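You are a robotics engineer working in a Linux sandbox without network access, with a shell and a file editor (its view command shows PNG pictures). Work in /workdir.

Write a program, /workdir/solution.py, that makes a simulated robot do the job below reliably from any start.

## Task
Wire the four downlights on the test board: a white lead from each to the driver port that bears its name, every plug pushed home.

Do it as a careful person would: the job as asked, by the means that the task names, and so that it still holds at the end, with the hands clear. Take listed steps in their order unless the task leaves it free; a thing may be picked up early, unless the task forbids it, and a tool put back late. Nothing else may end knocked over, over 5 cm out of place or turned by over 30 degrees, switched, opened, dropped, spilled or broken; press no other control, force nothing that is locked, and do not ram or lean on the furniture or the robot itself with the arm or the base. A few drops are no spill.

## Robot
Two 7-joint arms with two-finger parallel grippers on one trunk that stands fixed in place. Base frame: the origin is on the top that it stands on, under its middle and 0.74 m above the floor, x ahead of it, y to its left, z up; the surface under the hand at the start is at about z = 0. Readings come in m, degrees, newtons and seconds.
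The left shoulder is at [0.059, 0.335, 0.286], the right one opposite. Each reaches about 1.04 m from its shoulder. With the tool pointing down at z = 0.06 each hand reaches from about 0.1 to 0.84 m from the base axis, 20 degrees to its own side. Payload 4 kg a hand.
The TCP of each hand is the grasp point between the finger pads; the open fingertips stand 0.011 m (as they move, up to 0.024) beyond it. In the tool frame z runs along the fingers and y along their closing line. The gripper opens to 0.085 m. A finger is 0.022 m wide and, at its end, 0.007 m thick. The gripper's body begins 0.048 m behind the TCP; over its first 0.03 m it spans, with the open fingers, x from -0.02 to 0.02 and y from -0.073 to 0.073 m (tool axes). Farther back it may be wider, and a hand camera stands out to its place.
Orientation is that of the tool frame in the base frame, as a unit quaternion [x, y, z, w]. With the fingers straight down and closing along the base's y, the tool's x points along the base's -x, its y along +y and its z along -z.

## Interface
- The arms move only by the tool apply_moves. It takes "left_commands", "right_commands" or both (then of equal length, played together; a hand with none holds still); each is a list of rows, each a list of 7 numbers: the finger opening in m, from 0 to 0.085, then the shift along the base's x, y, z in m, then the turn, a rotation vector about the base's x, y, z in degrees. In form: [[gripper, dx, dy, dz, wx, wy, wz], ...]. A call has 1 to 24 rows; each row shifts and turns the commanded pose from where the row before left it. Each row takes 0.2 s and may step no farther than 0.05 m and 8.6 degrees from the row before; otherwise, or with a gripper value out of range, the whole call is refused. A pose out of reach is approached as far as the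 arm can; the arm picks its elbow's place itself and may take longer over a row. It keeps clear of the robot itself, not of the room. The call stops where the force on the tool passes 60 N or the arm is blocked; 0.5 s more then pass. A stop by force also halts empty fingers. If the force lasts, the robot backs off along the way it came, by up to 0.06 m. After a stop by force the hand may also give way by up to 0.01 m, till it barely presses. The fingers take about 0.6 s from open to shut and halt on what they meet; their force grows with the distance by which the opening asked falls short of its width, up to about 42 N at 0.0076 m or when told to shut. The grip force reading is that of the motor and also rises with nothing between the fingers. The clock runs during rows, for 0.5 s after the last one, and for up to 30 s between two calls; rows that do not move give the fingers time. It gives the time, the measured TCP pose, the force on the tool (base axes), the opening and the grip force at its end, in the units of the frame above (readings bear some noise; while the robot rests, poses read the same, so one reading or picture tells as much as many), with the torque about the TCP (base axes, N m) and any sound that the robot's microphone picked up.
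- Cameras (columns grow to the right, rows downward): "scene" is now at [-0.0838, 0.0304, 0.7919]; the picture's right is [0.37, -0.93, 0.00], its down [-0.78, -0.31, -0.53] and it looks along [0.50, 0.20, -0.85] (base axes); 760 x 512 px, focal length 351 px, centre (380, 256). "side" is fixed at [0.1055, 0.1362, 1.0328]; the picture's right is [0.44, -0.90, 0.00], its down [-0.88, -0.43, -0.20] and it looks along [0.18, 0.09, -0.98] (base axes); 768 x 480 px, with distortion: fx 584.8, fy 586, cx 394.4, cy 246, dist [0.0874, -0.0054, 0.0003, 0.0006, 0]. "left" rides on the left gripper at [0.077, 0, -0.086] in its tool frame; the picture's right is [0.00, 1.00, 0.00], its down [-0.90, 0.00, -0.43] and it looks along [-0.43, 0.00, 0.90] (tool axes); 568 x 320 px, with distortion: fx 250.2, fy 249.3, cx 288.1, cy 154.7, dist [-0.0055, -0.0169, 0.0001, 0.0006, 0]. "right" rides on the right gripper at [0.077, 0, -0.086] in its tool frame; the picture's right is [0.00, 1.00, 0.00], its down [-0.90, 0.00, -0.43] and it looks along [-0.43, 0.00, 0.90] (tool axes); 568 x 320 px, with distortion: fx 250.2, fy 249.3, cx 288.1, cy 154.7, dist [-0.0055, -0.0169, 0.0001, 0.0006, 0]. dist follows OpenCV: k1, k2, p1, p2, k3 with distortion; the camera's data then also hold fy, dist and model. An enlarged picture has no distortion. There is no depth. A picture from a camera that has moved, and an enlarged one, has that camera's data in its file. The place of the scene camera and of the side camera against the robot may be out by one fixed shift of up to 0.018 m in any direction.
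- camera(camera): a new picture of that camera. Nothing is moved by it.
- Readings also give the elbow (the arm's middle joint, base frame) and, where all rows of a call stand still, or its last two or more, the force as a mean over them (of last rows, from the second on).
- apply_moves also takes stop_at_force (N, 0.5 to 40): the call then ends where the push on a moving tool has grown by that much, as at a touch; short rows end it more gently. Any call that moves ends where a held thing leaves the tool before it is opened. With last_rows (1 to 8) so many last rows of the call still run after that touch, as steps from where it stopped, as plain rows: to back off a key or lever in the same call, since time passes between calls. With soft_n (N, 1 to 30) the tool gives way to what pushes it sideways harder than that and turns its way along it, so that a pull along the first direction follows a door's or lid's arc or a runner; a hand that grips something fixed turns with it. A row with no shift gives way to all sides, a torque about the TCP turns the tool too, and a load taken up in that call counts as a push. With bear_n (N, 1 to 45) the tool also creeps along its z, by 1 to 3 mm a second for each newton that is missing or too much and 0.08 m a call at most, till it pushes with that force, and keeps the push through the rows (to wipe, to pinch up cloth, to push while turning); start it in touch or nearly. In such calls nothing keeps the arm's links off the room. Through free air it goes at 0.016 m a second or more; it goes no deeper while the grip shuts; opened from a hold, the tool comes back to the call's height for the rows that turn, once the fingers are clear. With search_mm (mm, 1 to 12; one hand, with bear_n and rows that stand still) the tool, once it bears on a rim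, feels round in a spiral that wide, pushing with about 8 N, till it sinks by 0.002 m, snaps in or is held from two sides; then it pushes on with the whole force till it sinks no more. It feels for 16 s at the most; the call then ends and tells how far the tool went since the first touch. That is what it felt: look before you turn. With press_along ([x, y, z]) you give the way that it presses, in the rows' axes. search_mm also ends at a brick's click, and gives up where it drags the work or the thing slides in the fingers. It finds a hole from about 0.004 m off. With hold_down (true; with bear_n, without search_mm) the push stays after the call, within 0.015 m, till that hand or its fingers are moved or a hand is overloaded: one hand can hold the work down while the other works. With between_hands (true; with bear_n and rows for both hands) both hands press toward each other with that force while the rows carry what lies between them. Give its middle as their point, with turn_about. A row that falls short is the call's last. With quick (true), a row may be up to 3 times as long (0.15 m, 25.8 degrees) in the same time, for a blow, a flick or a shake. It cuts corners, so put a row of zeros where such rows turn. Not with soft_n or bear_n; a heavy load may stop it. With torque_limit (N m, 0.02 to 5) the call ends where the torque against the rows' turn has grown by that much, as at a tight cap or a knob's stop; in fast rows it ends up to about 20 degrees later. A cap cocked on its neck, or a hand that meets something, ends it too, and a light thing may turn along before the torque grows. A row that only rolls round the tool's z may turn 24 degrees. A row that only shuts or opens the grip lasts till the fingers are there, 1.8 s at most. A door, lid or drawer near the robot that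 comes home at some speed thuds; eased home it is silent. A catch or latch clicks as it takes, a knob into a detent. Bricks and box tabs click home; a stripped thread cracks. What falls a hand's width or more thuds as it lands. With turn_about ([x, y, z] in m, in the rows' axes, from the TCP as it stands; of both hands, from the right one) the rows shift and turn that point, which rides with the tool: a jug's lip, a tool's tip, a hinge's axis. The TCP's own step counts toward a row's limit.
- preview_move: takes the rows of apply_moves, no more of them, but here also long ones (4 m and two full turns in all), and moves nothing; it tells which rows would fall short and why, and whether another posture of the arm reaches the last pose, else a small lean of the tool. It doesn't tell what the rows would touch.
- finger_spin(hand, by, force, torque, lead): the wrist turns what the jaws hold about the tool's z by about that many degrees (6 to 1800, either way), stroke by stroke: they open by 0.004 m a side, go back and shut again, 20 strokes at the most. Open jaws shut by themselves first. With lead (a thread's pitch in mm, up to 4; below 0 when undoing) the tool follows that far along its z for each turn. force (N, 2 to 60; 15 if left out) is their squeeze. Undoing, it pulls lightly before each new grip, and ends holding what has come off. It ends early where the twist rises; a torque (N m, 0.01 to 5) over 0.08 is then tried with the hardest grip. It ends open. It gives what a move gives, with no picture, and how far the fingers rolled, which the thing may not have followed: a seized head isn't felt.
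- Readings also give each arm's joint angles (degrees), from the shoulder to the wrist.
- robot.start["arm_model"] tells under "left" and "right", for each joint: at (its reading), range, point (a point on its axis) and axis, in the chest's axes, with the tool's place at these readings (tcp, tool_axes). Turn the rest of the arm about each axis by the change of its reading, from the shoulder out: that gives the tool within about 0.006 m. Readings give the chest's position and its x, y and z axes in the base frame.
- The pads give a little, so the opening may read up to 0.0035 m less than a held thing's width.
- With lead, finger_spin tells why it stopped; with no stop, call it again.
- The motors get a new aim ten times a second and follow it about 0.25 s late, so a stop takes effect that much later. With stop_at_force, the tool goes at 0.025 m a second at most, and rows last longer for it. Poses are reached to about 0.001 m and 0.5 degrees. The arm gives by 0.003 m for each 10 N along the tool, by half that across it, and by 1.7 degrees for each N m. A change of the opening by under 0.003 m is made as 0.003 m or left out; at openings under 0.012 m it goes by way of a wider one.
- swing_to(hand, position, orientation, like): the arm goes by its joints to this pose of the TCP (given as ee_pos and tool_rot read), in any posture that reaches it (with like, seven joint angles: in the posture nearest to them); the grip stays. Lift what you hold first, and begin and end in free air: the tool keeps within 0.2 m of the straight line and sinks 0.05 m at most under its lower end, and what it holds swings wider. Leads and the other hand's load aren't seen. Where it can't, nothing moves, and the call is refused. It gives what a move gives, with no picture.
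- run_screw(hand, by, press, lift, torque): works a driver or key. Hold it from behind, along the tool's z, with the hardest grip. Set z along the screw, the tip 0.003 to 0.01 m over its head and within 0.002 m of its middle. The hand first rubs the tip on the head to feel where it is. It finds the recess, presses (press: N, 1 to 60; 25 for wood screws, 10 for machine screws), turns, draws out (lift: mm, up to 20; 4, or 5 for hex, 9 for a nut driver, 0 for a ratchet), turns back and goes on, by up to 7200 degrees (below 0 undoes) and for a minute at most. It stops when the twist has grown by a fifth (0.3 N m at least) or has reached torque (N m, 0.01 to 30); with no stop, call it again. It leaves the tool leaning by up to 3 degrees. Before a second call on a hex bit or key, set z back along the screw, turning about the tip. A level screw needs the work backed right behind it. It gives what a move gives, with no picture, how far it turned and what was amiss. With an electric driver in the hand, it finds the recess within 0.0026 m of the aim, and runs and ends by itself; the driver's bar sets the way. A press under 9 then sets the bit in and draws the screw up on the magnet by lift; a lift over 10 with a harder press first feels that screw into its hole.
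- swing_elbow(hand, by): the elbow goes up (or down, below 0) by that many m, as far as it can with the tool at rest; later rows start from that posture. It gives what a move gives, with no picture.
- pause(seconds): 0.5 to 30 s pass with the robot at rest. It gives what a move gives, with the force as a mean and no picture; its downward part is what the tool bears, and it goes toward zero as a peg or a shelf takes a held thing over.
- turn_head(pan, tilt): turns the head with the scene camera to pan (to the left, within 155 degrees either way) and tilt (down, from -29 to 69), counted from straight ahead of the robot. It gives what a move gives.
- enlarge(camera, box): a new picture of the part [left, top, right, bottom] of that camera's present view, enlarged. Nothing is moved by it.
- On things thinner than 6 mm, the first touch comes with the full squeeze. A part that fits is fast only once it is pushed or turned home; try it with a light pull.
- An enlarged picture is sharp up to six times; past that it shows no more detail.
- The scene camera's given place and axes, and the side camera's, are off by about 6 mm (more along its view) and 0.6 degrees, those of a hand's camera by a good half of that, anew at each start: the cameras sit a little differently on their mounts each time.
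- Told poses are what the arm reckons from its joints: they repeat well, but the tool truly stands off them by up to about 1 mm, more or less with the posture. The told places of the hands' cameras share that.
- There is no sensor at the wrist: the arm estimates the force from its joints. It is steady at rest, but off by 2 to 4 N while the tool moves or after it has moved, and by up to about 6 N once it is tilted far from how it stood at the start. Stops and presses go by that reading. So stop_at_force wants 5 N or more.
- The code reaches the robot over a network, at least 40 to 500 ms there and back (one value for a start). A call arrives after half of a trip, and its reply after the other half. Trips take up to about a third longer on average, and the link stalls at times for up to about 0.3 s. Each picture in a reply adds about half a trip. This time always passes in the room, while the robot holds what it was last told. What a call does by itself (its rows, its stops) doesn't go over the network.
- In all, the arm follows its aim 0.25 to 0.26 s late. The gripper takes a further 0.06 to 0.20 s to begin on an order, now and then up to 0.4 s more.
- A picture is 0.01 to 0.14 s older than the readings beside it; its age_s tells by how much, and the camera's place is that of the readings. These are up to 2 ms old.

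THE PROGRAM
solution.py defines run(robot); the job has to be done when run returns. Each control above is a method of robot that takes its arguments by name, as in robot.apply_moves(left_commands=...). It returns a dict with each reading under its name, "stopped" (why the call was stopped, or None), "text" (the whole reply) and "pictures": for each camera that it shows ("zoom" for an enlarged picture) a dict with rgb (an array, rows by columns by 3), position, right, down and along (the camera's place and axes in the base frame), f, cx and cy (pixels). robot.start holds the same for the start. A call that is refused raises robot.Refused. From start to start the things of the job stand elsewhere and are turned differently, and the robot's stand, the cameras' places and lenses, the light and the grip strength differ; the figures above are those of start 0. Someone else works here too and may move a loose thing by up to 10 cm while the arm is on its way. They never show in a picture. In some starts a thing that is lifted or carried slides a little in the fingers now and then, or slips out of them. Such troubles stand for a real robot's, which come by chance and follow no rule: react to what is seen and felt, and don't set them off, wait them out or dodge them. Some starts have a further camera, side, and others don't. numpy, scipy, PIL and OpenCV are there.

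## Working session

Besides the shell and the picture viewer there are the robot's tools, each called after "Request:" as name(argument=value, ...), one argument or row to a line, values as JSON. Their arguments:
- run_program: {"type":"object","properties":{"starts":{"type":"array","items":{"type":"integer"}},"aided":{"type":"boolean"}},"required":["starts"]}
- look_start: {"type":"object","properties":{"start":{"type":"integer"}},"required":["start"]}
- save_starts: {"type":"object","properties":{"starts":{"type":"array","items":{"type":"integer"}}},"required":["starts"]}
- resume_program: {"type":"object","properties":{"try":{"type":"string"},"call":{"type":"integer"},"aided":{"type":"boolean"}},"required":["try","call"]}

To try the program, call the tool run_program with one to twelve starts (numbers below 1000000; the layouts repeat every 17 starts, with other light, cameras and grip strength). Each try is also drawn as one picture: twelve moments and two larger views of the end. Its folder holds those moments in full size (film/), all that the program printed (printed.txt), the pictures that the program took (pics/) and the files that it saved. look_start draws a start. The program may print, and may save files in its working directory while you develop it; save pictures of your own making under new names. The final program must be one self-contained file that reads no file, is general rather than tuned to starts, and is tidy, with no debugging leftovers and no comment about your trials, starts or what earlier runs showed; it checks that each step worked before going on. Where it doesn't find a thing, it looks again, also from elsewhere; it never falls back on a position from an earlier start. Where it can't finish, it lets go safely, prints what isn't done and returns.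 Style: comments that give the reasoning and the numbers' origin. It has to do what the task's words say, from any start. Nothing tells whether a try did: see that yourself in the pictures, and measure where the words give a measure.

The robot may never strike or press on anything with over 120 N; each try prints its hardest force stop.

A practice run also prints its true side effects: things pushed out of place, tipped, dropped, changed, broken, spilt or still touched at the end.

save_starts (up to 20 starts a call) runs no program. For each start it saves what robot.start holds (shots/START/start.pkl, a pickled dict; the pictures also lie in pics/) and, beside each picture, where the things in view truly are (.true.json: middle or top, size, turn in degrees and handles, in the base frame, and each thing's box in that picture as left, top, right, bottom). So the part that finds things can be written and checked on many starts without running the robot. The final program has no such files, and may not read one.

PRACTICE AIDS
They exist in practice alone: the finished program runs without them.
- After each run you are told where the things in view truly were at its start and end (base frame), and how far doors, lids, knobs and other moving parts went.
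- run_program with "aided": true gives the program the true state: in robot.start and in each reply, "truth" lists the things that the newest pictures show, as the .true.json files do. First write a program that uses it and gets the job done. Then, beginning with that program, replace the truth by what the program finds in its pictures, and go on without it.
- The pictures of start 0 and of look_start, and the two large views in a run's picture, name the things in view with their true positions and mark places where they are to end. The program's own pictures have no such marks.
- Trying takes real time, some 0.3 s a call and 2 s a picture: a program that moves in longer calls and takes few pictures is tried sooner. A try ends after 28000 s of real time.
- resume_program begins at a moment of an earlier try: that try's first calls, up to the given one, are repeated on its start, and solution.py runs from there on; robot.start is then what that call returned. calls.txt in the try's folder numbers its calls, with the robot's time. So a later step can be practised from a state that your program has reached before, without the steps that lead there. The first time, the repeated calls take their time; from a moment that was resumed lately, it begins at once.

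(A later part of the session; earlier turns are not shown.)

```bash
cd /workdir && cat src/d_board.py src/e_plug.py
```

```text
# ---------------------------------------------------------------------------------- the board

# Board frame: on the table under the middle of the driver's row of ports, y along the board,
# x toward the edge with the labels. Four lights' sockets, then the driver's four ports.
SOCKETS = np.array([(0.017, y, 0.0405) for y in (-0.29, -0.17, 0.17, 0.29)]
                   + [(0.0, y, 0.0443) for y in (-0.069, -0.023, 0.023, 0.069)])
LIGHTS, PORTS = range(4), range(4, 8)
# What stands on the table there, as boxes: the plank, the driver, the junction boxes, the lamps.
BOARD_BOXES = np.array(
    [((-0.095, -0.345, 0), (0.052, 0.345, 0.012)), ((-0.040, -0.094, 0), (0.043, 0.094, 0.044))]
    + [((-0.001, y - 0.030, 0), (0.052, y + 0.030, 0.040)) for y in SOCKETS[:4, 1]]
    + [((-0.092, y - 0.043, 0), (-0.006, y + 0.043, 0.036)) for y in SOCKETS[:4, 1]])


def find_holes(view):
    """Round dark spots of a socket's size (7 mm) at the sockets' height.

    A socket mirrors the hand when seen from straight above, so the views for this are slanted.
    """
    step = 0.0004
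    ahead = view.ray(view.size / 2)
    middle = view.at + ahead * (SOCKETS[:, 2].mean() - view.at[2]) / ahead[2]
    points = grid(middle, (0.4, 0.5), step)
    rgb, seen = view.sample(points)
    grey = cv2.GaussianBlur(rgb.mean(2), (0, 0), 1)
    around = cv2.medianBlur(grey.astype(np.uint8), 41)
    holes = []
    for pixels, cell, (long, short), _ in blobs((grey < 0.62 * around) & seen):
        solid = len(pixels) > 0.93 * np.pi * long * short
        if solid and short > 0.83 * long and 0.0052 < (long + short) * step < 0.009:
            holes.append(at_cell(points, *cell))
    return holes


class Board:
    def __init__(self, x, y, z, yaw):
        self.at, self.yaw, self.axes = np.array([x, y, z]), yaw, turn(Z, yaw)
        self.sockets = self.at + SOCKETS @ self.axes.T

    def local(self, points):
        return (points - self.at) @ self.axes

    def height(self, point, border=0.0):
        """Height of whatever of the board, or else the table, lies under that point."""
        p = self.local(point)[:2]
        under = ((p > BOARD_BOXES[:, 0, :2] - border) & (p < BOARD_BOXES[:, 1, :2] + border)).all(1)
        return BOARD_BOXES[under, 1, 2].max(initial=0.0)

    def surface(self):
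        """Points 4 mm apart on the tops of the board's parts."""
        tops = [grid(np.append((low + high)[:2] / 2, high[2]), (high - low)[:2], 0.004)
                for low, high in BOARD_BOXES]
        return self.at + np.vstack([top.reshape(-1, 3) for top in tops]) @ self.axes.T


def match_board(holes):
    """The board pose that puts most sockets on seen holes, or None if fewer than six fit.

    Each pair of holes is tried as each pair of sockets that lie as far apart.
    """
    holes = np.array(holes).reshape(-1, 3)[:, :2]
    best, best_misfit = None, np.inf
    pairs = [(i, j) for i, j in itertools.permutations(range(8), 2)
             if abs(SOCKETS[i, 1] - SOCKETS[j, 1]) > 0.1]
    for (a, b), (i, j) in itertools.product(itertools.combinations(holes, 2), pairs):
        span = SOCKETS[j, :2] - SOCKETS[i, :2]
        if abs(np.linalg.norm(b - a) - np.linalg.norm(span)) < 0.006:
            yaw = wrap(bearing(b - a) - bearing(span))
            board = Board(*(a - (turn(Z, yaw) @ SOCKETS[i])[:2]), 0.0, yaw)
            off = np.linalg.norm(board.sockets[:, None, :2] - holes, axis=2).min(1)
            misfit = np.minimum(off, 0.008).sum()
            if (off < 0.008).sum() >= 6 and misfit < best_misfit:
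                best, best_misfit = board, misfit
    return best


def calibrate(views, rough):
    """Fits the board's pose and the camera's error on its mount to the holes in all views."""
    sightings = []
    for view in views:
        for hole in find_holes(view):
            off = np.linalg.norm(rough.sockets[:, :2] - hole[:2], axis=1)
            if off.min() < 0.014:
                sightings.append((view, off.argmin(), view.project(hole)))

    def misfit(x):
        sockets = Board(*x[6:]).sockets
        for view in views:
            view.correct(x[:6])
        errors = [(view.project(sockets[k]) - uv) / view.scale(sockets[k]) / 0.0003
                  for view, k, uv in sightings]
        # Expected sizes: 4 mm and 0.35 degrees on the mount, and the table at z = 0.
        return np.concatenate(errors + [x[:3] / 0.004, x[3:6] / 0.006, [x[8] / 0.0004]])

    fit = least_squares(misfit, np.r_[np.zeros(6), rough.at, rough.yaw], loss="soft_l1",
                        x_scale=[0.001] * 9 + [0.1])
    if len(sightings) < 14 or np.median(np.abs(misfit(fit.x))) > 2:
        raise Failed("the sockets don't agree between the pictures")
    return Board(*fit.x[6:]), fit.x[:6]


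def lettering(views, board, socket):
    """The name beside a socket, seen square-on at 0.25 mm a pixel, as bright letters on dark."""
    offset, size = (0.0245, (0.0155, 0.045)) if socket in LIGHTS else (0.030, (0.018, 0.041))
    middle = board.sockets[socket] + offset * board.axes[:, 0]
    points = grid(middle, size, 0.00025, board.axes)
    patches = []
    for view in views:
        rgb, seen = view.sample(points)
        if seen.all():
            # Lights have white on blue, which differ most in red; ports have black on white.
            ink = np.log(rgb[..., 0] + 10) * (1 if socket in LIGHTS else -1)
            patches.append((view.scale(middle) ** 2, (ink - ink.mean()) / ink.std()))
    if not patches:
        raise Failed("a label is not in sight")
    return (sum(w * patch for w, patch in patches) / sum(w for w, _ in patches)).astype(np.float32)


def likeness(light, port):
    """Best correlation of two letterings; a long name is set smaller to fit a port's label."""
    rows, columns = (np.flatnonzero((light > 0.5).mean(axis) > 0.08) for axis in (1, 0))
    if len(rows) < 10 or len(columns) < 10:
        return 0.0
    word = light[rows[0]:rows[-1] + 1, columns[0]:columns[-1] + 1]
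    field = np.pad(port, 30, constant_values=np.percentile(port, 30))
    return max(cv2.matchTemplate(field, cv2.resize(word, None, fx=s, fy=s),
                                 cv2.TM_CCOEFF_NORMED).max() for s in np.arange(0.8, 1.25, 0.015))


def match_names(views, board):
    """For each light, the port with the same lettering."""
    words = [lettering(views, board, socket) for socket in range(8)]
    score = {(a, b): likeness(words[a], words[b]) for a in LIGHTS for b in PORTS}
    ranked = sorted((sum(score[pair] for pair in zip(LIGHTS, order)), order)
                    for order in itertools.permutations(PORTS))
    if ranked[-1][0] - ranked[-2][0] < 0.15:
        raise Failed("the labels can't be told apart")
    return dict(zip(LIGHTS, ranked[-1][1]))


# ---------------------------------------------------------------------------------- the plugs

# Plug frame: the middle of the square body, x toward the pin.
HALF_WIDTH, HALF_LENGTH = 0.0065, 0.014
PIN_TIP, TAIL = 0.024, -0.024   # ends of the pin and of the strain relief
CHAMFER = 0.0015
LEAD_LENGTH = 0.515             # between the two plugs' middles, laid straight


def rod(x0, r0, x1, r1):
    return np.array([(x, r * np.cos(t), r * np.sin(t))
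                     for x, r in ((x0, r0), (x1, r1)) for t in np.arange(12) * np.pi / 6])


def chamfered_body():
    half = np.array([HALF_LENGTH, HALF_WIDTH, HALF_WIDTH])
    return np.vstack([corners(-h, h) for h in half - CHAMFER * (1 - np.eye(3))])


BODY, RELIEF = chamfered_body(), rod(-HALF_LENGTH, 0.004, TAIL, 0.003)
PIN, STUB = rod(HALF_LENGTH, 0.0035, PIN_TIP, 0.0035), rod(TAIL, 0.003, TAIL - 0.01, 0.003)


class Plug:
    def __init__(self, at, axes):
        self.at, self.axes = np.asarray(at, float), axes

    @classmethod
    def lying(cls, at, heading):
        return cls(at, turn(Z, heading))

    @property
    def pin(self):
        return self.axes[:, 0]

    def place(self, points):
        return self.at + points @ self.axes.T

    def moved(self, change):
        """Shifted and turned in its own axes (metres, radians)."""
        return Plug(self.place(change[:3]), self.axes @ Rotation.from_rotvec(change[3:]).as_matrix())

    def cloud(self):
        """Points on its surface, to keep the hand off it."""
        return self.place(np.vstack([corners((x, -HALF_WIDTH, -HALF_WIDTH), (x, HALF_WIDTH, HALF_WIDTH))[:4]
                                     for x in np.linspace(-HALF_LENGTH, HALF_LENGTH, 5)]
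                                    + [[(PIN_TIP, 0, 0), (TAIL, 0, 0)]]))


def outline(view, plug):
    """Points (plug frame) on the outline of the black parts, and its outward normals there.

    The pin mirrors its surroundings and the cord is white, so neither gives an edge to rely on.
    """
    pixels = [view.project(plug.place(part)).astype(np.float32) for part in (BODY, RELIEF, PIN, STUB)]
    hulls = [cv2.convexHull(p) for p in pixels]
    spacing = 0.001 * view.scale(plug.at)
    points, normals = [], []
    for k, part in enumerate((BODY, RELIEF)):
        ring = cv2.convexHull(pixels[k], returnPoints=False)[:, 0]
        for i, j in zip(ring, np.roll(ring, -1)):
            a, b = pixels[k][i], pixels[k][j]
            count = int(np.linalg.norm(b - a) / spacing + 0.3)
            for t in (np.arange(count) + 0.5) / max(count, 1):
                uv = tuple(map(float, a + t * (b - a)))
                if all(cv2.pointPolygonTest(hull, uv, True) < -0.5 * spacing
                       for other, hull in enumerate(hulls) if other != k):
                    normal = unit([b[1] - a[1], a[0] - b[0]])
                    points.append(part[i] + t * (part[j] - part[i]))
                    normals.append(normal * np.sign(normal @ (a - pixels[k].mean(0))))
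    return np.array(points).reshape(-1, 3), np.array(normals).reshape(-1, 2)


def edges_near(view, plug, reach, free):
    """Looks across the outline, within `reach`, for the step from black to the background.

    Gives the outline points in sight, their normals, the steps' pixels, and which steps are clear.
    """
    points, normals = outline(view, plug)
    uv, scale = view.project(plug.place(points)), view.scale(plug.at)
    sight = map_coordinates(free, uv.T[::-1], order=0) > 0
    points, normals, uv = points[sight], normals[sight], uv[sight]
    step = max(0.5, 0.00012 * scale)
    across = np.arange(-int(reach * scale / step) - 4, int(reach * scale / step) + 5) * step
    line = uv[:, None] + across[:, None] * normals[:, None]
    red = map_coordinates(view.rgb[..., 0], line.transpose(2, 0, 1)[::-1], order=1, mode="nearest")
    inside = (red[:, :-6] + red[:, 1:-5] + red[:, 2:-4]) / 3
    outside = (red[:, 6:] + red[:, 5:-1] + red[:, 4:-2]) / 3
    # Roots weigh a step in shadow and one in full light about alike.
    rise = np.sqrt(outside) - np.sqrt(inside)
    across = across[3:-3]
    weighed = rise * (1 - 0.5 * (across / across[-1]) ** 2)
    rows, peak = np.arange(len(uv)), weighed[:, 1:-1].argmax(1) + 1
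    before, top, after = (rise[rows, peak + k] for k in (-1, 0, 1))
    fine = np.clip((after - before) / np.maximum(2 * (2 * top - before - after), 1e-6), -1, 1)
    found = uv + (across[peak] + fine * step)[:, None] * normals
    return points, normals, found, top > 0.06 * np.sqrt(outside[rows, peak] + 1)


def fit_plug(views, guess, doubt, margin=0.003):
    """Moves a guessed plug until its outline lies on the edges in all views.

    `doubt` is how far the guess may be out along and about its own axes (metres, radians).
    Gives the plug and the share of the outline in sight that has an edge on it.
    """
    change, share = np.zeros(6), 0.0
    masks = [view.clear(margin) for view in views]
    for reach in (0.005, 0.004, 0.003, 0.002, 0.0015, 0.001):
        plug = guess.moved(change)
        edges = [edges_near(view, plug, reach, free) for view, free in zip(views, masks)]
        clear = np.concatenate([edge[3] for edge in edges])
        if clear.sum() < 10:
            return plug, 0.0

        def gaps(x):
            moved = guess.moved(x)
            return np.concatenate([((view.project(moved.place(points)) - found) * normals).sum(1)
                                   / view.scale(plug.at)
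                                   for view, (points, normals, found, _) in zip(views, edges)])

        for _ in range(3):
            gap = gaps(change)
            slope = np.stack([(gaps(change + 1e-5 * e) - gap) / 1e-5 for e in np.eye(6)], 1)
            # Edges are good to about 0.5 mm; those far off the outline belong to something else.
            weight = clear / (1 + (gap / (0.3 * reach)) ** 2) / 0.0005 ** 2
            change = change - np.linalg.solve(slope.T * weight @ slope + np.diag(doubt ** -2.0),
                                              slope.T * weight @ gap + change / doubt ** 2)
        share = np.mean(clear & (np.abs(gaps(change)) < 0.0007))
    return guess.moved(change), share


def cord_map(rgb, step):
    """How much each pixel stands out as part of a thin white line. Wood is darkest in blue."""
    blue = cv2.GaussianBlur(np.log(rgb[..., 2] + 8), (0, 0), 0.0005 / step)
    return cv2.morphologyEx(blue, cv2.MORPH_TOPHAT, disc(0.008 / step))


def cord_behind(views, plug):
    """How clearly a cord leaves the plug's tail, over 4 to 14 mm behind it."""
    step, scores = 0.0005, []
    flat = turn(Z, bearing(plug.pin))
    for view in views:
        rgb, seen = view.sample(grid(plug.at + (TAIL - 0.009) * plug.pin, (0.030, 0.030), step, flat))
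        if seen[20:41, 24:37].all():
            scores.append(np.percentile(cord_map(rgb, step)[20:41, 24:37].max(1), 30))
    return np.mean(scores) if scores else 0.0


def dark_spots(view):
    """Rays to black patches of about a plug body's size, each with the patch's long direction."""
    step = 0.0007
    ahead = view.ray(view.size / 2)
    points = grid(view.at + ahead * (HALF_WIDTH - view.at[2]) / ahead[2], (0.6, 0.7), step)
    rgb, seen = view.sample(points)
    # Taking out what is thin and bright mends a plug with a cord across it; filling in what is
    # dark and under 26 mm wide gives the background.
    red = cv2.morphologyEx(cv2.GaussianBlur(rgb[..., 0], (0, 0), 1), cv2.MORPH_OPEN, disc(0.006 / step))
    around = cv2.morphologyEx(red, cv2.MORPH_CLOSE, disc(0.026 / step))
    # Knots and shadows on the wood stay brown, and the lights' labels are blue.
    tint = cv2.GaussianBlur(np.log((rgb[..., 0] + 8) / (rgb[..., 2] + 8)), (0, 0), 1.5)
    black = ((red < 0.66 * around) & (np.abs(tint - 0.15) < 0.4) & seen).astype(np.uint8)
    black = cv2.morphologyEx(black, cv2.MORPH_OPEN, disc(0.009 / step))
    return [(unit(at_cell(points, *cell) - view.at), bearing(direction))
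            for pixels, cell, _, direction in blobs(black) if 150e-6 < len(pixels) * step ** 2 < 1100e-6]


def find_plugs(views, board, seated):
    """The loose plugs in a set of views. `seated` are the places of those in sockets."""
    loose_doubt = np.array([0.004, 0.004, 0.004, 0.12, 0.15, 0.2])
    spots = [(view, ray, heading) for view in views for ray, heading in dark_spots(view)
             if all(np.linalg.norm(np.cross(at - view.at, ray)) > 0.012 for at in seated)]
    # A plug is where rays of two views meet, no lower than what lies under it and not far above.
    guesses = []
    for (a, ray_a, heading), (b, ray_b, _) in itertools.combinations(spots, 2):
        if np.linalg.norm(a.at - b.at) > 0.03:
            (s, t), *_ = np.linalg.lstsq(np.stack([ray_a, -ray_b], 1), b.at - a.at, rcond=None)
            p, q = a.at + s * ray_a, b.at + t * ray_b
            if np.linalg.norm(p - q) < 0.005 and board.height(p, -0.005) - 0.002 < p[2] < 0.085:
                guesses.append((np.linalg.norm(p - q) + 0.1 * (p[2] - board.height(p)),
                                (p + q) / 2, heading))
    plugs = []
    for _, at, heading in sorted(guesses, key=lambda guess: guess[0]):
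        if any(np.linalg.norm(at - plug.at) < 0.0125 for plug in plugs):
            continue
        near = [view for view in views if view.shows(at, 0.015)]
        if len(near) < 2:
            continue
        tries = [fit_plug(near, Plug.lying(at, heading + flip), loose_doubt) for flip in (0, 180)]
        plug, share = max(tries, key=lambda fit: fit[1] + cord_behind(near, fit[0]))
        if share > 0.5 and all(np.linalg.norm(plug.at - other.at) > 0.011 for other in plugs):
            plug.share = share
            plugs.append(plug)
    return plugs
```

```bash
cd /workdir && cat src/f_arm.py src/g_plan.py
```

```text
# ---------------------------------------------------------------------------------- the arm

class Kinematics:
    """The left arm's joints, to tell beforehand which poses it takes with room to spare."""

    def __init__(self, start):
        model = start["arm_model"]["left"]
        chest, axes = np.array(start["chest position"]), np.array(start["chest axes"]).T
        self.rest, self.limits = np.array(model["at"]), np.array(model["range"])
        self.points = chest + np.array(model["point"]) @ axes.T
        self.directions = np.array([unit(axes @ a) for a in model["axis"]])
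        self.tcp, self.tool = chest + axes @ model["tcp"], axes @ np.array(model["tool_axes"]).T
        self.shoulder = self.points[1]
        self.hand_length = np.linalg.norm(self.tcp - self.points[5])

    def forward(self, joints):
        rot, shift, points, directions = np.eye(3), np.zeros(3), [], []
        for point, direction, angle in zip(self.points, self.directions, joints - self.rest):
            points.append(rot @ point + shift)
            directions.append(rot @ direction)
            rot = rot @ turn(direction, angle)
            shift = points[-1] - rot @ point
        return rot @ self.tcp + shift, rot @ self.tool, np.array(points), np.array(directions)

    def within_span(self, at, axes):
        """The elbow's limits put the wrist 0.24 to 0.73 from the shoulder; stay inside that."""
        return 0.262 < np.linalg.norm(at - self.hand_length * axes[:, 2] - self.shoulder) < 0.70

    def solve(self, at, axes, seed=None):
        """Joint angles for a pose, elbow up and clear of the limits, or None."""
        if not self.within_span(at, axes):
            return None
        toward = bearing(at - self.hand_length * axes[:, 2] - self.shoulder)
        if seed is None:
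            seed = [-toward, 30, 0, 115, 0, 35, np.clip(wrap(toward - bearing(axes[:, 0])), -150, 150)]
        joints, (low, high) = np.array(seed, float), self.limits.T
        for _ in range(60):
            p, rot, points, directions = self.forward(joints)
            error = np.r_[at - p, 0.3 * np.radians(turn_between(rot, axes))]
            jacobian = np.vstack([np.cross(directions, p - points).T, 0.3 * directions.T])
            inverse = jacobian.T @ np.linalg.inv(jacobian @ jacobian.T + 1e-4 * np.eye(6))
            # The seventh freedom is used to move joints off the last 25 degrees of their range.
            ease = np.maximum(low + 25 - joints, 0) - np.maximum(joints - high + 25, 0)
            ease[3] = 0
            change = np.degrees(inverse @ error) + 0.5 * (ease - inverse @ jacobian @ ease)
            if np.linalg.norm(error) < 5e-4 and np.abs(change).max() < 0.5:
                break
            joints = np.clip(joints + change * min(1, 15 / np.abs(change).max()), low + 3, high - 3)
        return joints if np.linalg.norm(error) < 0.002 and points[3, 2] > 0.3 else None


class Arm:
    """The left arm: moves to poses, keeps the last readings, and takes pictures."""

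    def __init__(self, robot):
        self.robot, self.reading = robot, robot.start
        self.kinematics = Kinematics(robot.start)
        self.lens = robot.start["pictures"]["left"]
        self.mount_error = np.zeros(6)
        self.asked_opening = WIDE_OPEN
        self.aim = self.pose

    @property
    def pose(self):
        return (np.array(self.reading["left_ee_pos"]),
                Rotation.from_quat(self.reading["left_tool_rot"]).as_matrix())

    @property
    def opening(self):
        return self.reading["left_opening"]

    def play(self, steps, **options):
        """Runs rows of shifts and turns. Tells whether they all ran and the hand got there."""
        for first in range(0, len(steps), 24):
            part = np.array(steps[first:first + 24], float)
            self.reading = self.robot.apply_moves(
                left_commands=[[self.asked_opening, *row] for row in part.tolist()], **options)
            at, axes = self.aim
            for row in part:
                at, axes = at + row[:3], Rotation.from_rotvec(row[3:], degrees=True).as_matrix() @ axes
            # Rows count from the pose aimed at, which a stop sets back to the measured one.
            arrived = (not self.reading["stopped"] and np.linalg.norm(at - self.pose[0]) < 0.008
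                       and np.linalg.norm(turn_between(axes, self.pose[1])) < 4)
            self.aim = (at, axes) if arrived else self.pose
            if not arrived:
                return False
        return True

    def glide(self, *poses, pace=0.035, **options):
        """Goes straight from pose to pose, `pace` metres or 7 degrees a row, and settles."""
        steps, (at, axes) = [], self.aim
        for next_at, next_axes in poses:
            step = np.r_[next_at - at, turn_between(axes, next_axes)]
            count = int(max(np.linalg.norm(step[:3]) / pace, np.linalg.norm(step[3:]) / 7)) + 1
            steps += [step / count] * count
            at, axes = next_at, next_axes
        return self.play(steps + [np.zeros(6)], **options)

    def shift(self, by, **options):
        return self.glide((self.aim[0] + by, self.aim[1]), **options)

    def swing(self, at, axes, joints=None):
        """Goes through free air to a pose, in a posture of our own choice."""
        joints = self.kinematics.solve(at, axes) if joints is None else joints
        like = {} if joints is None else {"like": joints.tolist()}
        try:
            self.reading = self.robot.swing_to(
                hand="left", position=at.tolist(),
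                orientation=Rotation.from_matrix(axes).as_quat().tolist(), **like)
        except self.robot.Refused as refusal:
            raise Failed(f"the arm can't get there ({refusal})")
        self.aim = self.pose
        if np.linalg.norm(self.aim[0] - at) > 0.01:
            raise Failed("the arm was stopped on its way")

    def grip(self, opening):
        self.asked_opening = opening
        self.play([np.zeros(6)] * 2)

    def look(self, point, width):
        """An enlarged picture about a point, `width` metres wide there."""
        at, axes = self.pose
        x, y, depth = (point - at - axes @ CAMERA_AT) @ axes @ CAMERA_AXES
        size = np.array(self.lens["rgb"].shape[1::-1])
        half = size / 2 * np.clip(self.lens["f"] * width / depth / size[0], 1 / 6, 1)
        middle = np.array([self.lens["cx"], self.lens["cy"]]) + self.lens["f"] * np.array([x, y]) / depth
        middle = np.clip(middle, half, size - half)
        reply = self.robot.enlarge(camera="left", box=np.r_[middle - half, middle + half].tolist())
        return View(reply["pictures"]["zoom"], self.opening, self.mount_error)


# ---------------------------------------------------------------------------------- grasps

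STRADDLE = 0.021     # opening round a plug: 4 mm to spare on each side
PLUGGING_TILT = 45   # of the fingers against the plug: shares the quarter turn evenly
TRAVEL_HEIGHT = 0.25


class Grasp:
    """A way to hold a plug by its two sides.

    tilt: how far the fingers lean toward the pin. camera: 1 on the pin's side, -1 on the cord's.
    lean: turn about the plug's axis; the square body turns with it when the fingers shut.
    forward, lift: the fingertips' middle along the plug, and their lowest edge over its underside.
    """

    def __init__(self, tilt, camera=1, lean=0, forward=0.001, lift=0.0005):
        self.tilt, self.camera, self.lean, self.forward, self.lift = tilt, camera, lean, forward, lift
        self.axes = tool_axes(90 - 90 * camera, camera * tilt)
        # The lowest edge of a finger (22 wide, 7 thick) lies this far under the tips' middle.
        drop = (0.011 * abs(np.sin(np.radians(tilt)))
                + (STRADDLE / 2 + 0.007) * abs(np.tan(np.radians(lean))))
        self.at = np.array([forward, 0, lift + drop - HALF_WIDTH]) - fingertip(0) * self.axes[:, 2]

    def pose(self, plug, lean=None):
        """The tool's pose on that plug."""
        frame = (turn(Z, bearing(plug.pin)) @ turn(Y, -np.degrees(np.arcsin(plug.pin[2])))
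                 @ turn(X, self.lean if lean is None else lean))
        return plug.at + frame @ self.at, frame @ self.axes

    def held(self):
        """The plug in the tool frame."""
        return Plug(-self.at @ self.axes, self.axes.T)


def clearance(at, axes, opening, obstacles):
    """Least room between the hand and the obstacles' points, there and on the way down to it."""
    boxes = np.vstack([finger_boxes(opening), BODY_BOXES])
    near = obstacles[np.linalg.norm(obstacles - at + 0.08 * axes[:, 2], axis=1) < 0.16]
    if not len(near):
        return 0.05
    return min(box_distance((near - at - rise * Z) @ axes, boxes).min() for rise in (0, 0.012, 0.03))


def cord_room(at, axes, cords):
    """Least room between other cords' points and the fingers with the space between them."""
    if not len(cords):
        return 0.05
    jaws = finger_boxes(STRADDLE)[:2]
    jaws[:, 0, 1] = -jaws[:, 1, 1]
    return box_distance((cords - at) @ axes, jaws).min()


def cords_in(view, middle, size):
    """Points along the tops of the cords that lie on the table there."""
    step = 0.0007
    points = grid(np.append(middle[:2], 0.0035), size, step)
    rgb, seen = view.sample(points)
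    mask = (cord_map(rgb, step) > 0.3) & seen
    lines = [pixels for pixels, _, (long, _), _ in blobs(mask) if long * step > 0.008]
    pixels = np.vstack(lines + [np.zeros((0, 2), int)])[::3]
    return points[pixels[:, 0], pixels[:, 1]]


def without_own_cord(cords, plug):
    x, y, _ = ((cords - plug.at) @ turn(Z, bearing(plug.pin))).T
    return cords[np.abs(y) > np.where(x > TAIL, HALF_WIDTH + 0.001, 0.004 + 0.3 * (TAIL - x))]
```

```bash
cd /workdir && cat src/h_job.py dev.py
```

```text
# ---------------------------------------------------------------------------------- the job

class Job:
    def __init__(self, robot):
        self.robot, self.arm = robot, Arm(robot)
        self.board = self.port_of = None
        self.seated = set()    # sockets with a plug in them
        self.loose = []        # the other plugs, as last seen
        self.cords = np.zeros((0, 3))

    # ------------------------------------------------------------------ looking

    def park_right_arm(self):
        """Back in front of its own shoulder, high over the table."""
        at = np.array(self.robot.start["right_ee_pos"])
        way = np.array([0.40, -0.45, 0.35]) - at
        count = int(np.linalg.norm(way) / 0.04) + 1
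        self.robot.apply_moves(right_commands=[[WIDE_OPEN, *(way / count).tolist(), 0, 0, 0]] * count)

    def view_from(self, at, axes, point, width):
        """A picture of a point from a pose high over the work, with the fingers out of the way."""
        arm = self.arm
        self.rise()
        arm.asked_opening = WIDE_OPEN
        if np.linalg.norm(turn_between(arm.aim[1], axes)) > 40 or not arm.glide((at, axes), pace=0.048):
            arm.swing(at, axes)
            arm.grip(WIDE_OPEN)
        return arm.look(point, width)

    def rise(self):
        if self.arm.aim[0][2] < TRAVEL_HEIGHT - 0.02:
            self.arm.shift((TRAVEL_HEIGHT - self.arm.aim[0][2]) * Z)

    def find_board(self):
        holes, rough = [], None
        # Sweep the left arm's part of the table; if need be, again from farther out.
        for x in (0.37, 0.47, 0.60):
            for y in (0.62, 0.44, 0.26, 0.08, -0.10):
                holes += find_holes(self.view_from(np.array([x, y, TRAVEL_HEIGHT]), tool_axes(0, -10),
                                                   np.array([x - 0.13, y, 0.04]), 0.4))
            rough = match_board(holes)
            if rough:
                break
        else:
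            raise Failed("the board is not in sight")
        # Views with the hand turned different ways tell the camera's place from the board's.
        views = []
        for y, yaw, pitch, distance in ((-0.23, 0, -15, 0.22), (0, -55, -5, 0.22), (0, 0, -30, 0.20),
                                        (0, 0, -5, 0.26), (0, 55, -5, 0.22), (0.23, 0, -15, 0.22)):
            point = rough.at + rough.axes @ [0.012, y, 0.043]
            axes = tool_axes(rough.yaw + yaw, pitch)
            at = point - distance * axes @ CAMERA_AXES @ unit([0, -0.15, 1]) - axes @ CAMERA_AT
            if not self.arm.glide((at, axes)):
                raise Failed("the arm can't reach a view of the board")
            views.append(self.arm.look(point, 0.24))
        self.board, self.arm.mount_error = calibrate(views, rough)
        self.port_of = match_names(views, self.board)
        self.board_surface = self.board.surface()

    def seated_plug(self, socket):
        return Plug(self.board.sockets[socket] + HALF_LENGTH * Z, turn(Y, 90))

    def survey(self):
        """Finds all loose plugs, and the cords on the table."""
        board, expected, views = self.board, 8 - len(self.seated), []
        seated = [self.seated_plug(socket).at for socket in self.seated]
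        # Stops are 0.16 apart and pictures 0.5 wide, so each place is in three of them.
        # The later sweeps look straight down on the board, and at the table from the side.
        for out, pitch, target, stagger in ((0.20, -5, 0.13, 0), (0.11, -5, 0.02, 0.08), (0.33, -25, 0.12, 0.04)):
            stops = np.arange(-0.40, 0.45, 0.16) + stagger
            if board.local(self.arm.aim[0])[1] > 0:
                stops = stops[::-1]
            for y in stops:
                views.append(self.view_from(board.at + board.axes @ [out, y, TRAVEL_HEIGHT + 0.02],
                                            tool_axes(board.yaw, pitch),
                                            board.at + board.axes @ [target, y, 0], 0.5))
            plugs = find_plugs(views, board, seated)
            if len(plugs) >= expected:
                break
        self.cords = np.vstack([cords_in(view, view.tool_at - 0.05 * X, (0.3, 0.17)) for view in views[:6]])
        self.loose = sorted(plugs, key=lambda plug: -plug.share)[:expected]
        if len(plugs) < expected:
            raise Failed(f"only {len(plugs)} of {expected} loose plugs are in sight")

    def inspect(self, plug):
        """Two close views across the plug: its exact pose, and the other cords about it."""
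        out = self.board.axes[:, 0]
        over = np.append(plug.at[:2], TRAVEL_HEIGHT)
        views = [self.view_from(over + 0.13 * out + 0.04 * Y, tool_axes(self.board.yaw, -15), plug.at, 0.13),
                 self.view_from(over - 0.04 * out, tool_axes(self.board.yaw, -5), plug.at, 0.13)]
        found, share = fit_plug(views, plug, np.array([0.003, 0.003, 0.003, 0.15, 0.15, 0.1]))
        if share < 0.45:
            raise Failed("the plug is no longer where it was")
        return found, without_own_cord(cords_in(views[1], found.at, (0.1, 0.1)), found), views

    # ------------------------------------------------------------------ planning

    def obstacles(self, but):
        """Points on the board, on the other plugs, and on the stiff cord over each seated plug."""
        clouds = [self.board_surface] + [plug.cloud() for plug in self.loose if plug is not but]
        for plug in map(self.seated_plug, self.seated):
            clouds += [plug.cloud(), plug.at + np.outer([0.03, 0.04, 0.05], Z)]
        return np.vstack(clouds)

    def reachable(self, at, axes):
        """Joint angles over that pose, at travel height, from which the arm gets down to it."""
        kinematics = self.arm.kinematics
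        joints = kinematics.solve(at, axes)
        for z in (at[2] + 0.07, TRAVEL_HEIGHT - 0.05):
            if joints is not None:
                joints = kinematics.solve(np.append(at[:2], z), axes, joints)
        return joints

    def plugging_grasp(self, plug, cords, obstacles):
        """The grasp from which that plug can be pushed home, or None if there is no room for it."""
        for tilt in (PLUGGING_TILT, PLUGGING_TILT - 5):
            grasp = Grasp(tilt)
            at, axes = grasp.pose(plug)
            if (abs(plug.pin[2]) < 0.25 and self.arm.kinematics.within_span(at, axes)
                    and cord_room(at, axes, cords) > 0.0005
                    and clearance(at, axes, STRADDLE, obstacles) > 0.002
                    and self.reachable(at, axes) is not None):
                return grasp
        return None

    def moving_grasps(self, plug, cords, obstacles):
        """Grasps that will do to move the plug, the firmest and roomiest first."""
        rated = []
        for tilt, camera, lean, forward, lift in itertools.product(
                (0, 20, -20, 40, -40), (1, -1), (0, 8, -8, 16, -16), (0, 0.008, -0.008), (0.001, 0.005)):
            grasp = Grasp(tilt, camera, lean, forward, lift)
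            at, axes = grasp.pose(plug)
            # At least 4 mm of the plug's side has to lie between the pads.
            bite = 2 * HALF_WIDTH - lift - 0.0175 * abs(np.tan(np.radians(lean)))
            if bite < 0.0045 or axes[2, 2] > -0.6 or not self.arm.kinematics.within_span(at, axes):
                continue
            cost = (abs(tilt) / 40 + abs(lean) / 8 + abs(forward) / 0.008 + lift / 0.003
                    + 3 * (cord_room(at, axes, cords) < 0.0005)
                    + abs(wrap(bearing(axes[:, 0]) - self.board.yaw)) / 60)
            rated.append((cost, len(rated), grasp))
        for _, _, grasp in sorted(rated):
            pose = grasp.pose(plug)
            if clearance(*pose, STRADDLE, obstacles) > 0.001 and self.reachable(*pose) is not None:
                yield grasp

    def clear_spot(self, plug, wish, side, anchor, obstacles):
        """Where to lay the plug, near `wish` and pointing to `side`, so that it can be plugged in."""
        board = self.board
        others = without_own_cord(self.cords, plug)
        tree = cKDTree(np.vstack([others, obstacles[len(self.board_surface):], [[9, 9, 9]]])[:, :2])
        spots = []
        for x in np.arange(0.10, self.table[0] + 0.001, 0.01):
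            for y in np.arange(self.table[1], self.table[2], 0.01):
                at = board.at + board.axes @ [x, y, HALF_WIDTH]
                if anchor is not None and np.linalg.norm((at - anchor)[:2]) > 0.39:
                    continue
                spot = Plug.lying(at, board.yaw + 90 * side)
                room = tree.query(spot.place(np.outer([-0.03, -0.015, 0, 0.02], X))[:, :2])[0].min()
                cost = np.linalg.norm((at - wish)[:2]) + 15 * max(0.024 - room, 0)
                spots.append((cost, len(spots), spot))
        for _, _, spot in sorted(spots):
            # Plugs roll and turn a little when let go, so a neighbouring pose must do as well.
            worse = Plug.lying(spot.at - 0.008 * board.axes[:, 0], board.yaw + 84 * side)
            if all(self.plugging_grasp(p, np.zeros((0, 3)), obstacles) for p in (worse, spot)):
                return spot
        raise Failed("there is no clear spot for the plug")

    # ------------------------------------------------------------------ handling

    def pick(self, plug, grasp, views):
        """Takes hold of the plug. Gives its pose in the tool frame."""
        arm = self.arm
        at, axes = grasp.pose(plug)
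        self.rise()
        arm.swing(np.append(at[:2], TRAVEL_HEIGHT - 0.05), axes, self.reachable(at, axes))
        arm.asked_opening = 0.034
        if not arm.glide((at + 0.035 * Z, axes)):
            raise Failed("the hand was stopped over the plug")
        # A last look, between the fingers: it may have been moved meanwhile.
        seen, share = fit_plug([arm.look(plug.at, 0.08)], plug,
                               np.array([0.002, 0.002, 0.0003, 0.01, 0.01, 0.05]))
        if share < 0.45:
            raise Failed("the plug is no longer where it was")
        at, axes = grasp.pose(seen)
        arm.asked_opening = STRADDLE
        arm.glide((at + 0.018 * Z, axes))
        if not arm.glide((at, axes), pace=0.005, stop_at_force=15) and arm.pose[0][2] > at[2] + 0.003:
            raise Failed("the fingers came down on something")
        arm.grip(0.0)
        if not self.holding():
            raise Failed(f"the fingers shut to {arm.opening:.4f}, not to the plug's width")
        return grasp.held()

    def holding(self):
        return 0.0105 < self.arm.opening < 0.0148

    def let_go(self):
        self.arm.grip(STRADDLE + 0.004)
        self.arm.shift(0.04 * Z, pace=0.015)
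        self.rise()

    def move_plug(self, plug, wish, side, anchor=None):
        """Lays the plug in a clear spot near `wish`. Gives that spot."""
        arm, obstacles = self.arm, self.obstacles(plug)
        spot = self.clear_spot(plug, wish, side, anchor, obstacles)
        plug, cords, views = self.inspect(plug)
        for grasp in itertools.islice(self.moving_grasps(plug, cords, obstacles), 30):
            at, axes = grasp.pose(spot, lean=0)
            if clearance(at, axes, STRADDLE, obstacles) > 0.001 and self.reachable(at, axes) is not None:
                break
        else:
            raise Failed("there is no room to take the plug")
        self.pick(plug, grasp, views)
        # Just over the other plugs, or over the seated ones if it starts on the board.
        rise = 0.10 - plug.at[2] if self.board.local(plug.at)[0] < 0.055 else 0.022
        start, start_axes = arm.aim
        arm.glide((start + rise * Z, start_axes), (np.append(at[:2], start[2] + rise), axes), pace=0.02)
        if self.holding():
            arm.glide((at + 0.012 * Z, axes), pace=0.02)
            arm.glide((at + 0.0005 * Z, axes), pace=0.005, stop_at_force=10)
        self.let_go()
        return spot

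    def in_hand(self, held):
        """Looks at the plug between the fingers. Gives its pose in the tool frame."""
        at, axes = self.arm.pose
        view = self.arm.look(at + axes @ held.at, 0.1)
        guess = Plug(view.tool_at + view.tool_axes @ held.at, view.tool_axes @ held.axes)
        seen, share = fit_plug([view], guess, np.array([0.003, 0.0007, 0.001, 0.005, 0.03, 0.01]), 0.0007)
        return Plug((seen.at - view.tool_at) @ view.tool_axes, view.tool_axes.T @ seen.axes), share

    def plug_in(self, held, socket):
        """Carries the held plug to a socket and pushes it home."""
        arm, board = self.arm, self.board
        hole = board.sockets[socket]
        start, start_axes = arm.aim
        yaw = bearing(start_axes[:, 1]) + 90
        tilt = np.degrees(np.arcsin(held.pin[2]))
        axes = tool_axes(board.yaw, tilt - 90)
        at = hole - axes @ held.place(PIN_TIP * X)
        lifted = np.append(start[:2], 0.11)
        front = np.append((at + 0.10 * board.axes[:, 0])[:2], 0.15)
        if not arm.glide((start + 0.03 * Z, start_axes), (lifted + 0.02 * X, tool_axes(yaw, -5)),
                         (front, axes), (at + 0.05 * Z, axes), (at + 0.012 * Z, axes), pace=0.03):
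            raise Failed("the hand was stopped on the way to the socket")
        if not self.holding():
            raise Failed("the plug slipped out of the fingers")
        held, share = self.in_hand(held)
        at = hole - axes @ held.place(PIN_TIP * X)
        arm.glide((at + 0.003 * Z, axes), pace=0.005)
        arm.play([np.zeros(6)] * 5, bear_n=45, search_mm=5, press_along=[0, 0, -1])
        snapped = "snap" in arm.reading["text"]
        arm.grip(STRADDLE + 0.004)
        arm.shift(-0.05 * axes[:, 2], pace=0.015)
        self.rise()
        if not snapped:
            raise Failed("the plug didn't snap home")
        self.seated.add(socket)

    # ------------------------------------------------------------------ the leads

    def resurvey(self, expected=()):
        """Surveys again. Gives, for each plug known before, the plug that it is now.

        `expected` maps plugs that were moved on purpose to where they should be.
        """
        before, expected = self.loose, dict(expected)
        self.survey()
        places = np.array([expected.get(plug, plug).at for plug in before])
        gap = np.linalg.norm(places[:, None] - np.array([plug.at for plug in self.loose]), axis=2)
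        # Most plugs stay put, so one long way is likelier than several short ones.
        rows, columns = linear_sum_assignment(np.sqrt(gap + 0.002))
        return {before[i]: self.loose[j] for i, j in zip(rows, columns)}

    def side_of(self, plug):
        return 1 if self.board.local(plug.at)[1] + 0.1 * plug.pin @ self.board.axes[:, 1] > 0 else -1

    def find_lead(self):
        """Pulls a plug and sees which other follows. Gives the two, in order along the board."""
        board = self.board
        for attempt in range(6):
            plug = min((p for p in self.loose if self.side_of(p) < 0), key=lambda p: board.local(p.at)[0])
            wish = plug.at - 0.07 * board.axes[:, 1]
            spot = self.move_plug(plug, wish, -1)
            now = self.resurvey({plug: spot})
            moved = sorted(((np.linalg.norm(now[p].at - p.at), k, now[p]) for k, p in enumerate(now) if p is not plug), reverse=True)
            if moved[0][0] > 0.015 and (len(moved) < 2 or moved[1][0] < 0.3 * moved[0][0]):
                return now[plug], moved[0][2]
        raise Failed("no lead can be told from the others")

    def wire(self, light):
        ends = list(self.find_lead())
        sockets = sorted((light, self.port_of[light]), key=lambda k: SOCKETS[k, 1])
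        anchor = None
        for k in ((0, 1) if sockets[0] == light else (1, 0)):
            for attempt in range(5):
                plug = ends[k]
                found, cords, views = self.inspect(plug)
                grasp = self.plugging_grasp(found, cords, self.obstacles(plug))
                expected = {}
                try:
                    if grasp:
                        self.plug_in(self.pick(found, grasp, views), sockets[k])
                        self.loose.remove(plug)
                    else:
                        expected = {plug: self.move_plug(plug, plug.at, 2 * k - 1, anchor)}
                except Failed as failure:
                    print(failure)
                    self.let_go()
                if self.loose:
                    now = self.resurvey(expected)
                    ends = [now.get(end) for end in ends]
                if sockets[k] in self.seated:
                    break
            anchor = self.board.sockets[sockets[k]]

    def run(self):
        self.park_right_arm()
        self.find_board()
        self.survey()
        x, y, _ = self.board.local(np.array([plug.at for plug in self.loose])).T
        self.table = (x.max(), min(y.min() - 0.06, -0.45), y.max())
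        for light in (1, 2, 0, 3):
            self.wire(light)
        self.rise()


def run(robot):
    Job(robot).run()
"""debug wrapper"""
import sys,time,functools,pickle,traceback
sys.path.insert(0,'/workdir')
import numpy as np, core
np.set_printoptions(precision=4,suppress=True,linewidth=200)
LOG=open('log.txt','w',buffering=1)
def log(*a): print(*a,file=LOG)
def pl(p): return f'({p.at[0]:.4f} {p.at[1]:.4f} {p.at[2]:.4f} h{core.bearing(p.pin):.0f} p{np.degrees(np.arcsin(p.pin[2])):.1f} r{np.degrees(np.arcsin(p.axes[2,1])):.0f})'
def fmt(x):
    if isinstance(x,core.Plug): return pl(x)
    if isinstance(x,core.Grasp): return f'G(t{x.tilt} c{x.camera} l{x.lean} f{x.forward} u{x.lift})'
    if isinstance(x,core.View): return f'V{x.n}'
    if isinstance(x,np.ndarray): return str(x) if x.size<7 else f'a{x.shape}'
    if isinstance(x,(list,tuple)): return '['+' '.join(map(fmt,x))+']' if len(x)<9 else f'list{len(x)}'
    if isinstance(x,dict): return f'dict{len(x)}'
    if isinstance(x,float): return f'{x:.4g}'
    return str(x)
class Spy:
    def __init__(s,r): s._r=r; s.start=r.start; s.Refused=r.Refused; s.n=0; s.truth=[]; s.clock=0
    def __getattr__(s,name):
        f=getattr(s._r,name)
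        def call(**kw):
            s.n+=1
            r=f(**kw)
            if 'truth' in r: s.truth=[(t['centre'],t['tilt']) for t in r['truth'] if t['name']=='lead plug']
            if 'clock' in r:
                s.clock=r['clock']
                extra=[l for l in r['text'].split('\n') if not l.startswith(('left_','right_','chest','head','clock')) and 'joints allow' not in l]
                o={k:v for k,v in kw.items() if k not in('left_commands','right_commands','like','orientation','position','hand')}
                log('      #',s.n,r['clock'],name[:5],len(kw.get('left_commands',[])),o or '',r['left_ee_pos'],'F',r['left_contact_force'],'o',r['left_opening'],'q',[round(v) for v in r['left_joint angles']],*extra)
                if extra: log('    ! #',s.n,*extra)
            return r
        return call
SPY=None; VIEWS=[]
_vi=core.View.__init__
def vi(self,picture,*a):
    _vi(self,picture,*a); self.n=SPY.n
    VIEWS.append((SPY.n,{k:v for k,v in picture.items() if k!='rgb'},a,SPY.truth,hash_of(picture['rgb'])))
def hash_of(rgb): return int(np.asarray(rgb,np.int64).sum())
core.View.__init__=vi
depth=[0]
def trace(cls,name):
    f=getattr(cls,name)
    @functools.wraps(f)
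    def g(self,*a,**k):
        ind='  '*min(depth[0],2); n0=SPY.n
        big=name in('wire','find_lead','move_plug','plug_in','pick','seat')
        if big: log(ind+'>',name,fmt(a),'@',n0,SPY.clock)
        depth[0]+=1
        try: r=f(self,*a,**k)
        except core.Failed as e:
            log(ind+'FAILED',name,e,'@',SPY.n); raise
        finally: depth[0]-=1
        if not big or r is not None: log(ind+'<',name,fmt(r) if r is not None else '','@',n0,SPY.n)
        if name=='survey':
            log('     ',' '.join(pl(p)+f'{p.share:.2f}' for p in sorted(self.loose,key=lambda p:p.at[1])))
        if name in('survey','in_hand','inspect') and SPY.truth:
            if name=='survey':
                T=np.array([t[0] for t in SPY.truth]); log('      err',[round(1000*float(np.linalg.norm(T-p.at,axis=1).min()),1) for p in sorted(self.loose,key=lambda p:p.at[1])])
            elif name=='in_hand':
                at,ax=self.arm.pose; c=at+ax@r[0].at; t=min(SPY.truth,key=lambda t:np.linalg.norm(t[0]-c)); log('      true-est',((t[0]-c)*1000).round(1),'true tilt',t[1],'est pin',ax@r[0].pin)
            else:
                c=r[0].at; t=min(SPY.truth,key=lambda t:np.linalg.norm(t[0]-c)); log('      true-est',((t[0]-c)*1000).round(1),'true tilt',t[1])
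        if name=='find_board': log('  board',self.board.at,self.board.yaw,self.port_of,self.arm.mount_error)
        return r
    setattr(cls,name,g)
for n in ('find_board','survey','inspect','pick','move_plug','in_hand','plug_in','find_lead','wire','clear_spot','is_home','seat'):
    if hasattr(core.Job,n): trace(core.Job,n)
def run(robot,body=None):
    global SPY
    SPY=Spy(robot); t=time.time()
    try: (body or core.run)(SPY)
    except Exception:
        log(traceback.format_exc()); print(traceback.format_exc()[-300:])
    pickle.dump(VIEWS,open('views.pkl','wb'))
    log('real',round(time.time()-t),'calls',SPY.n)
```

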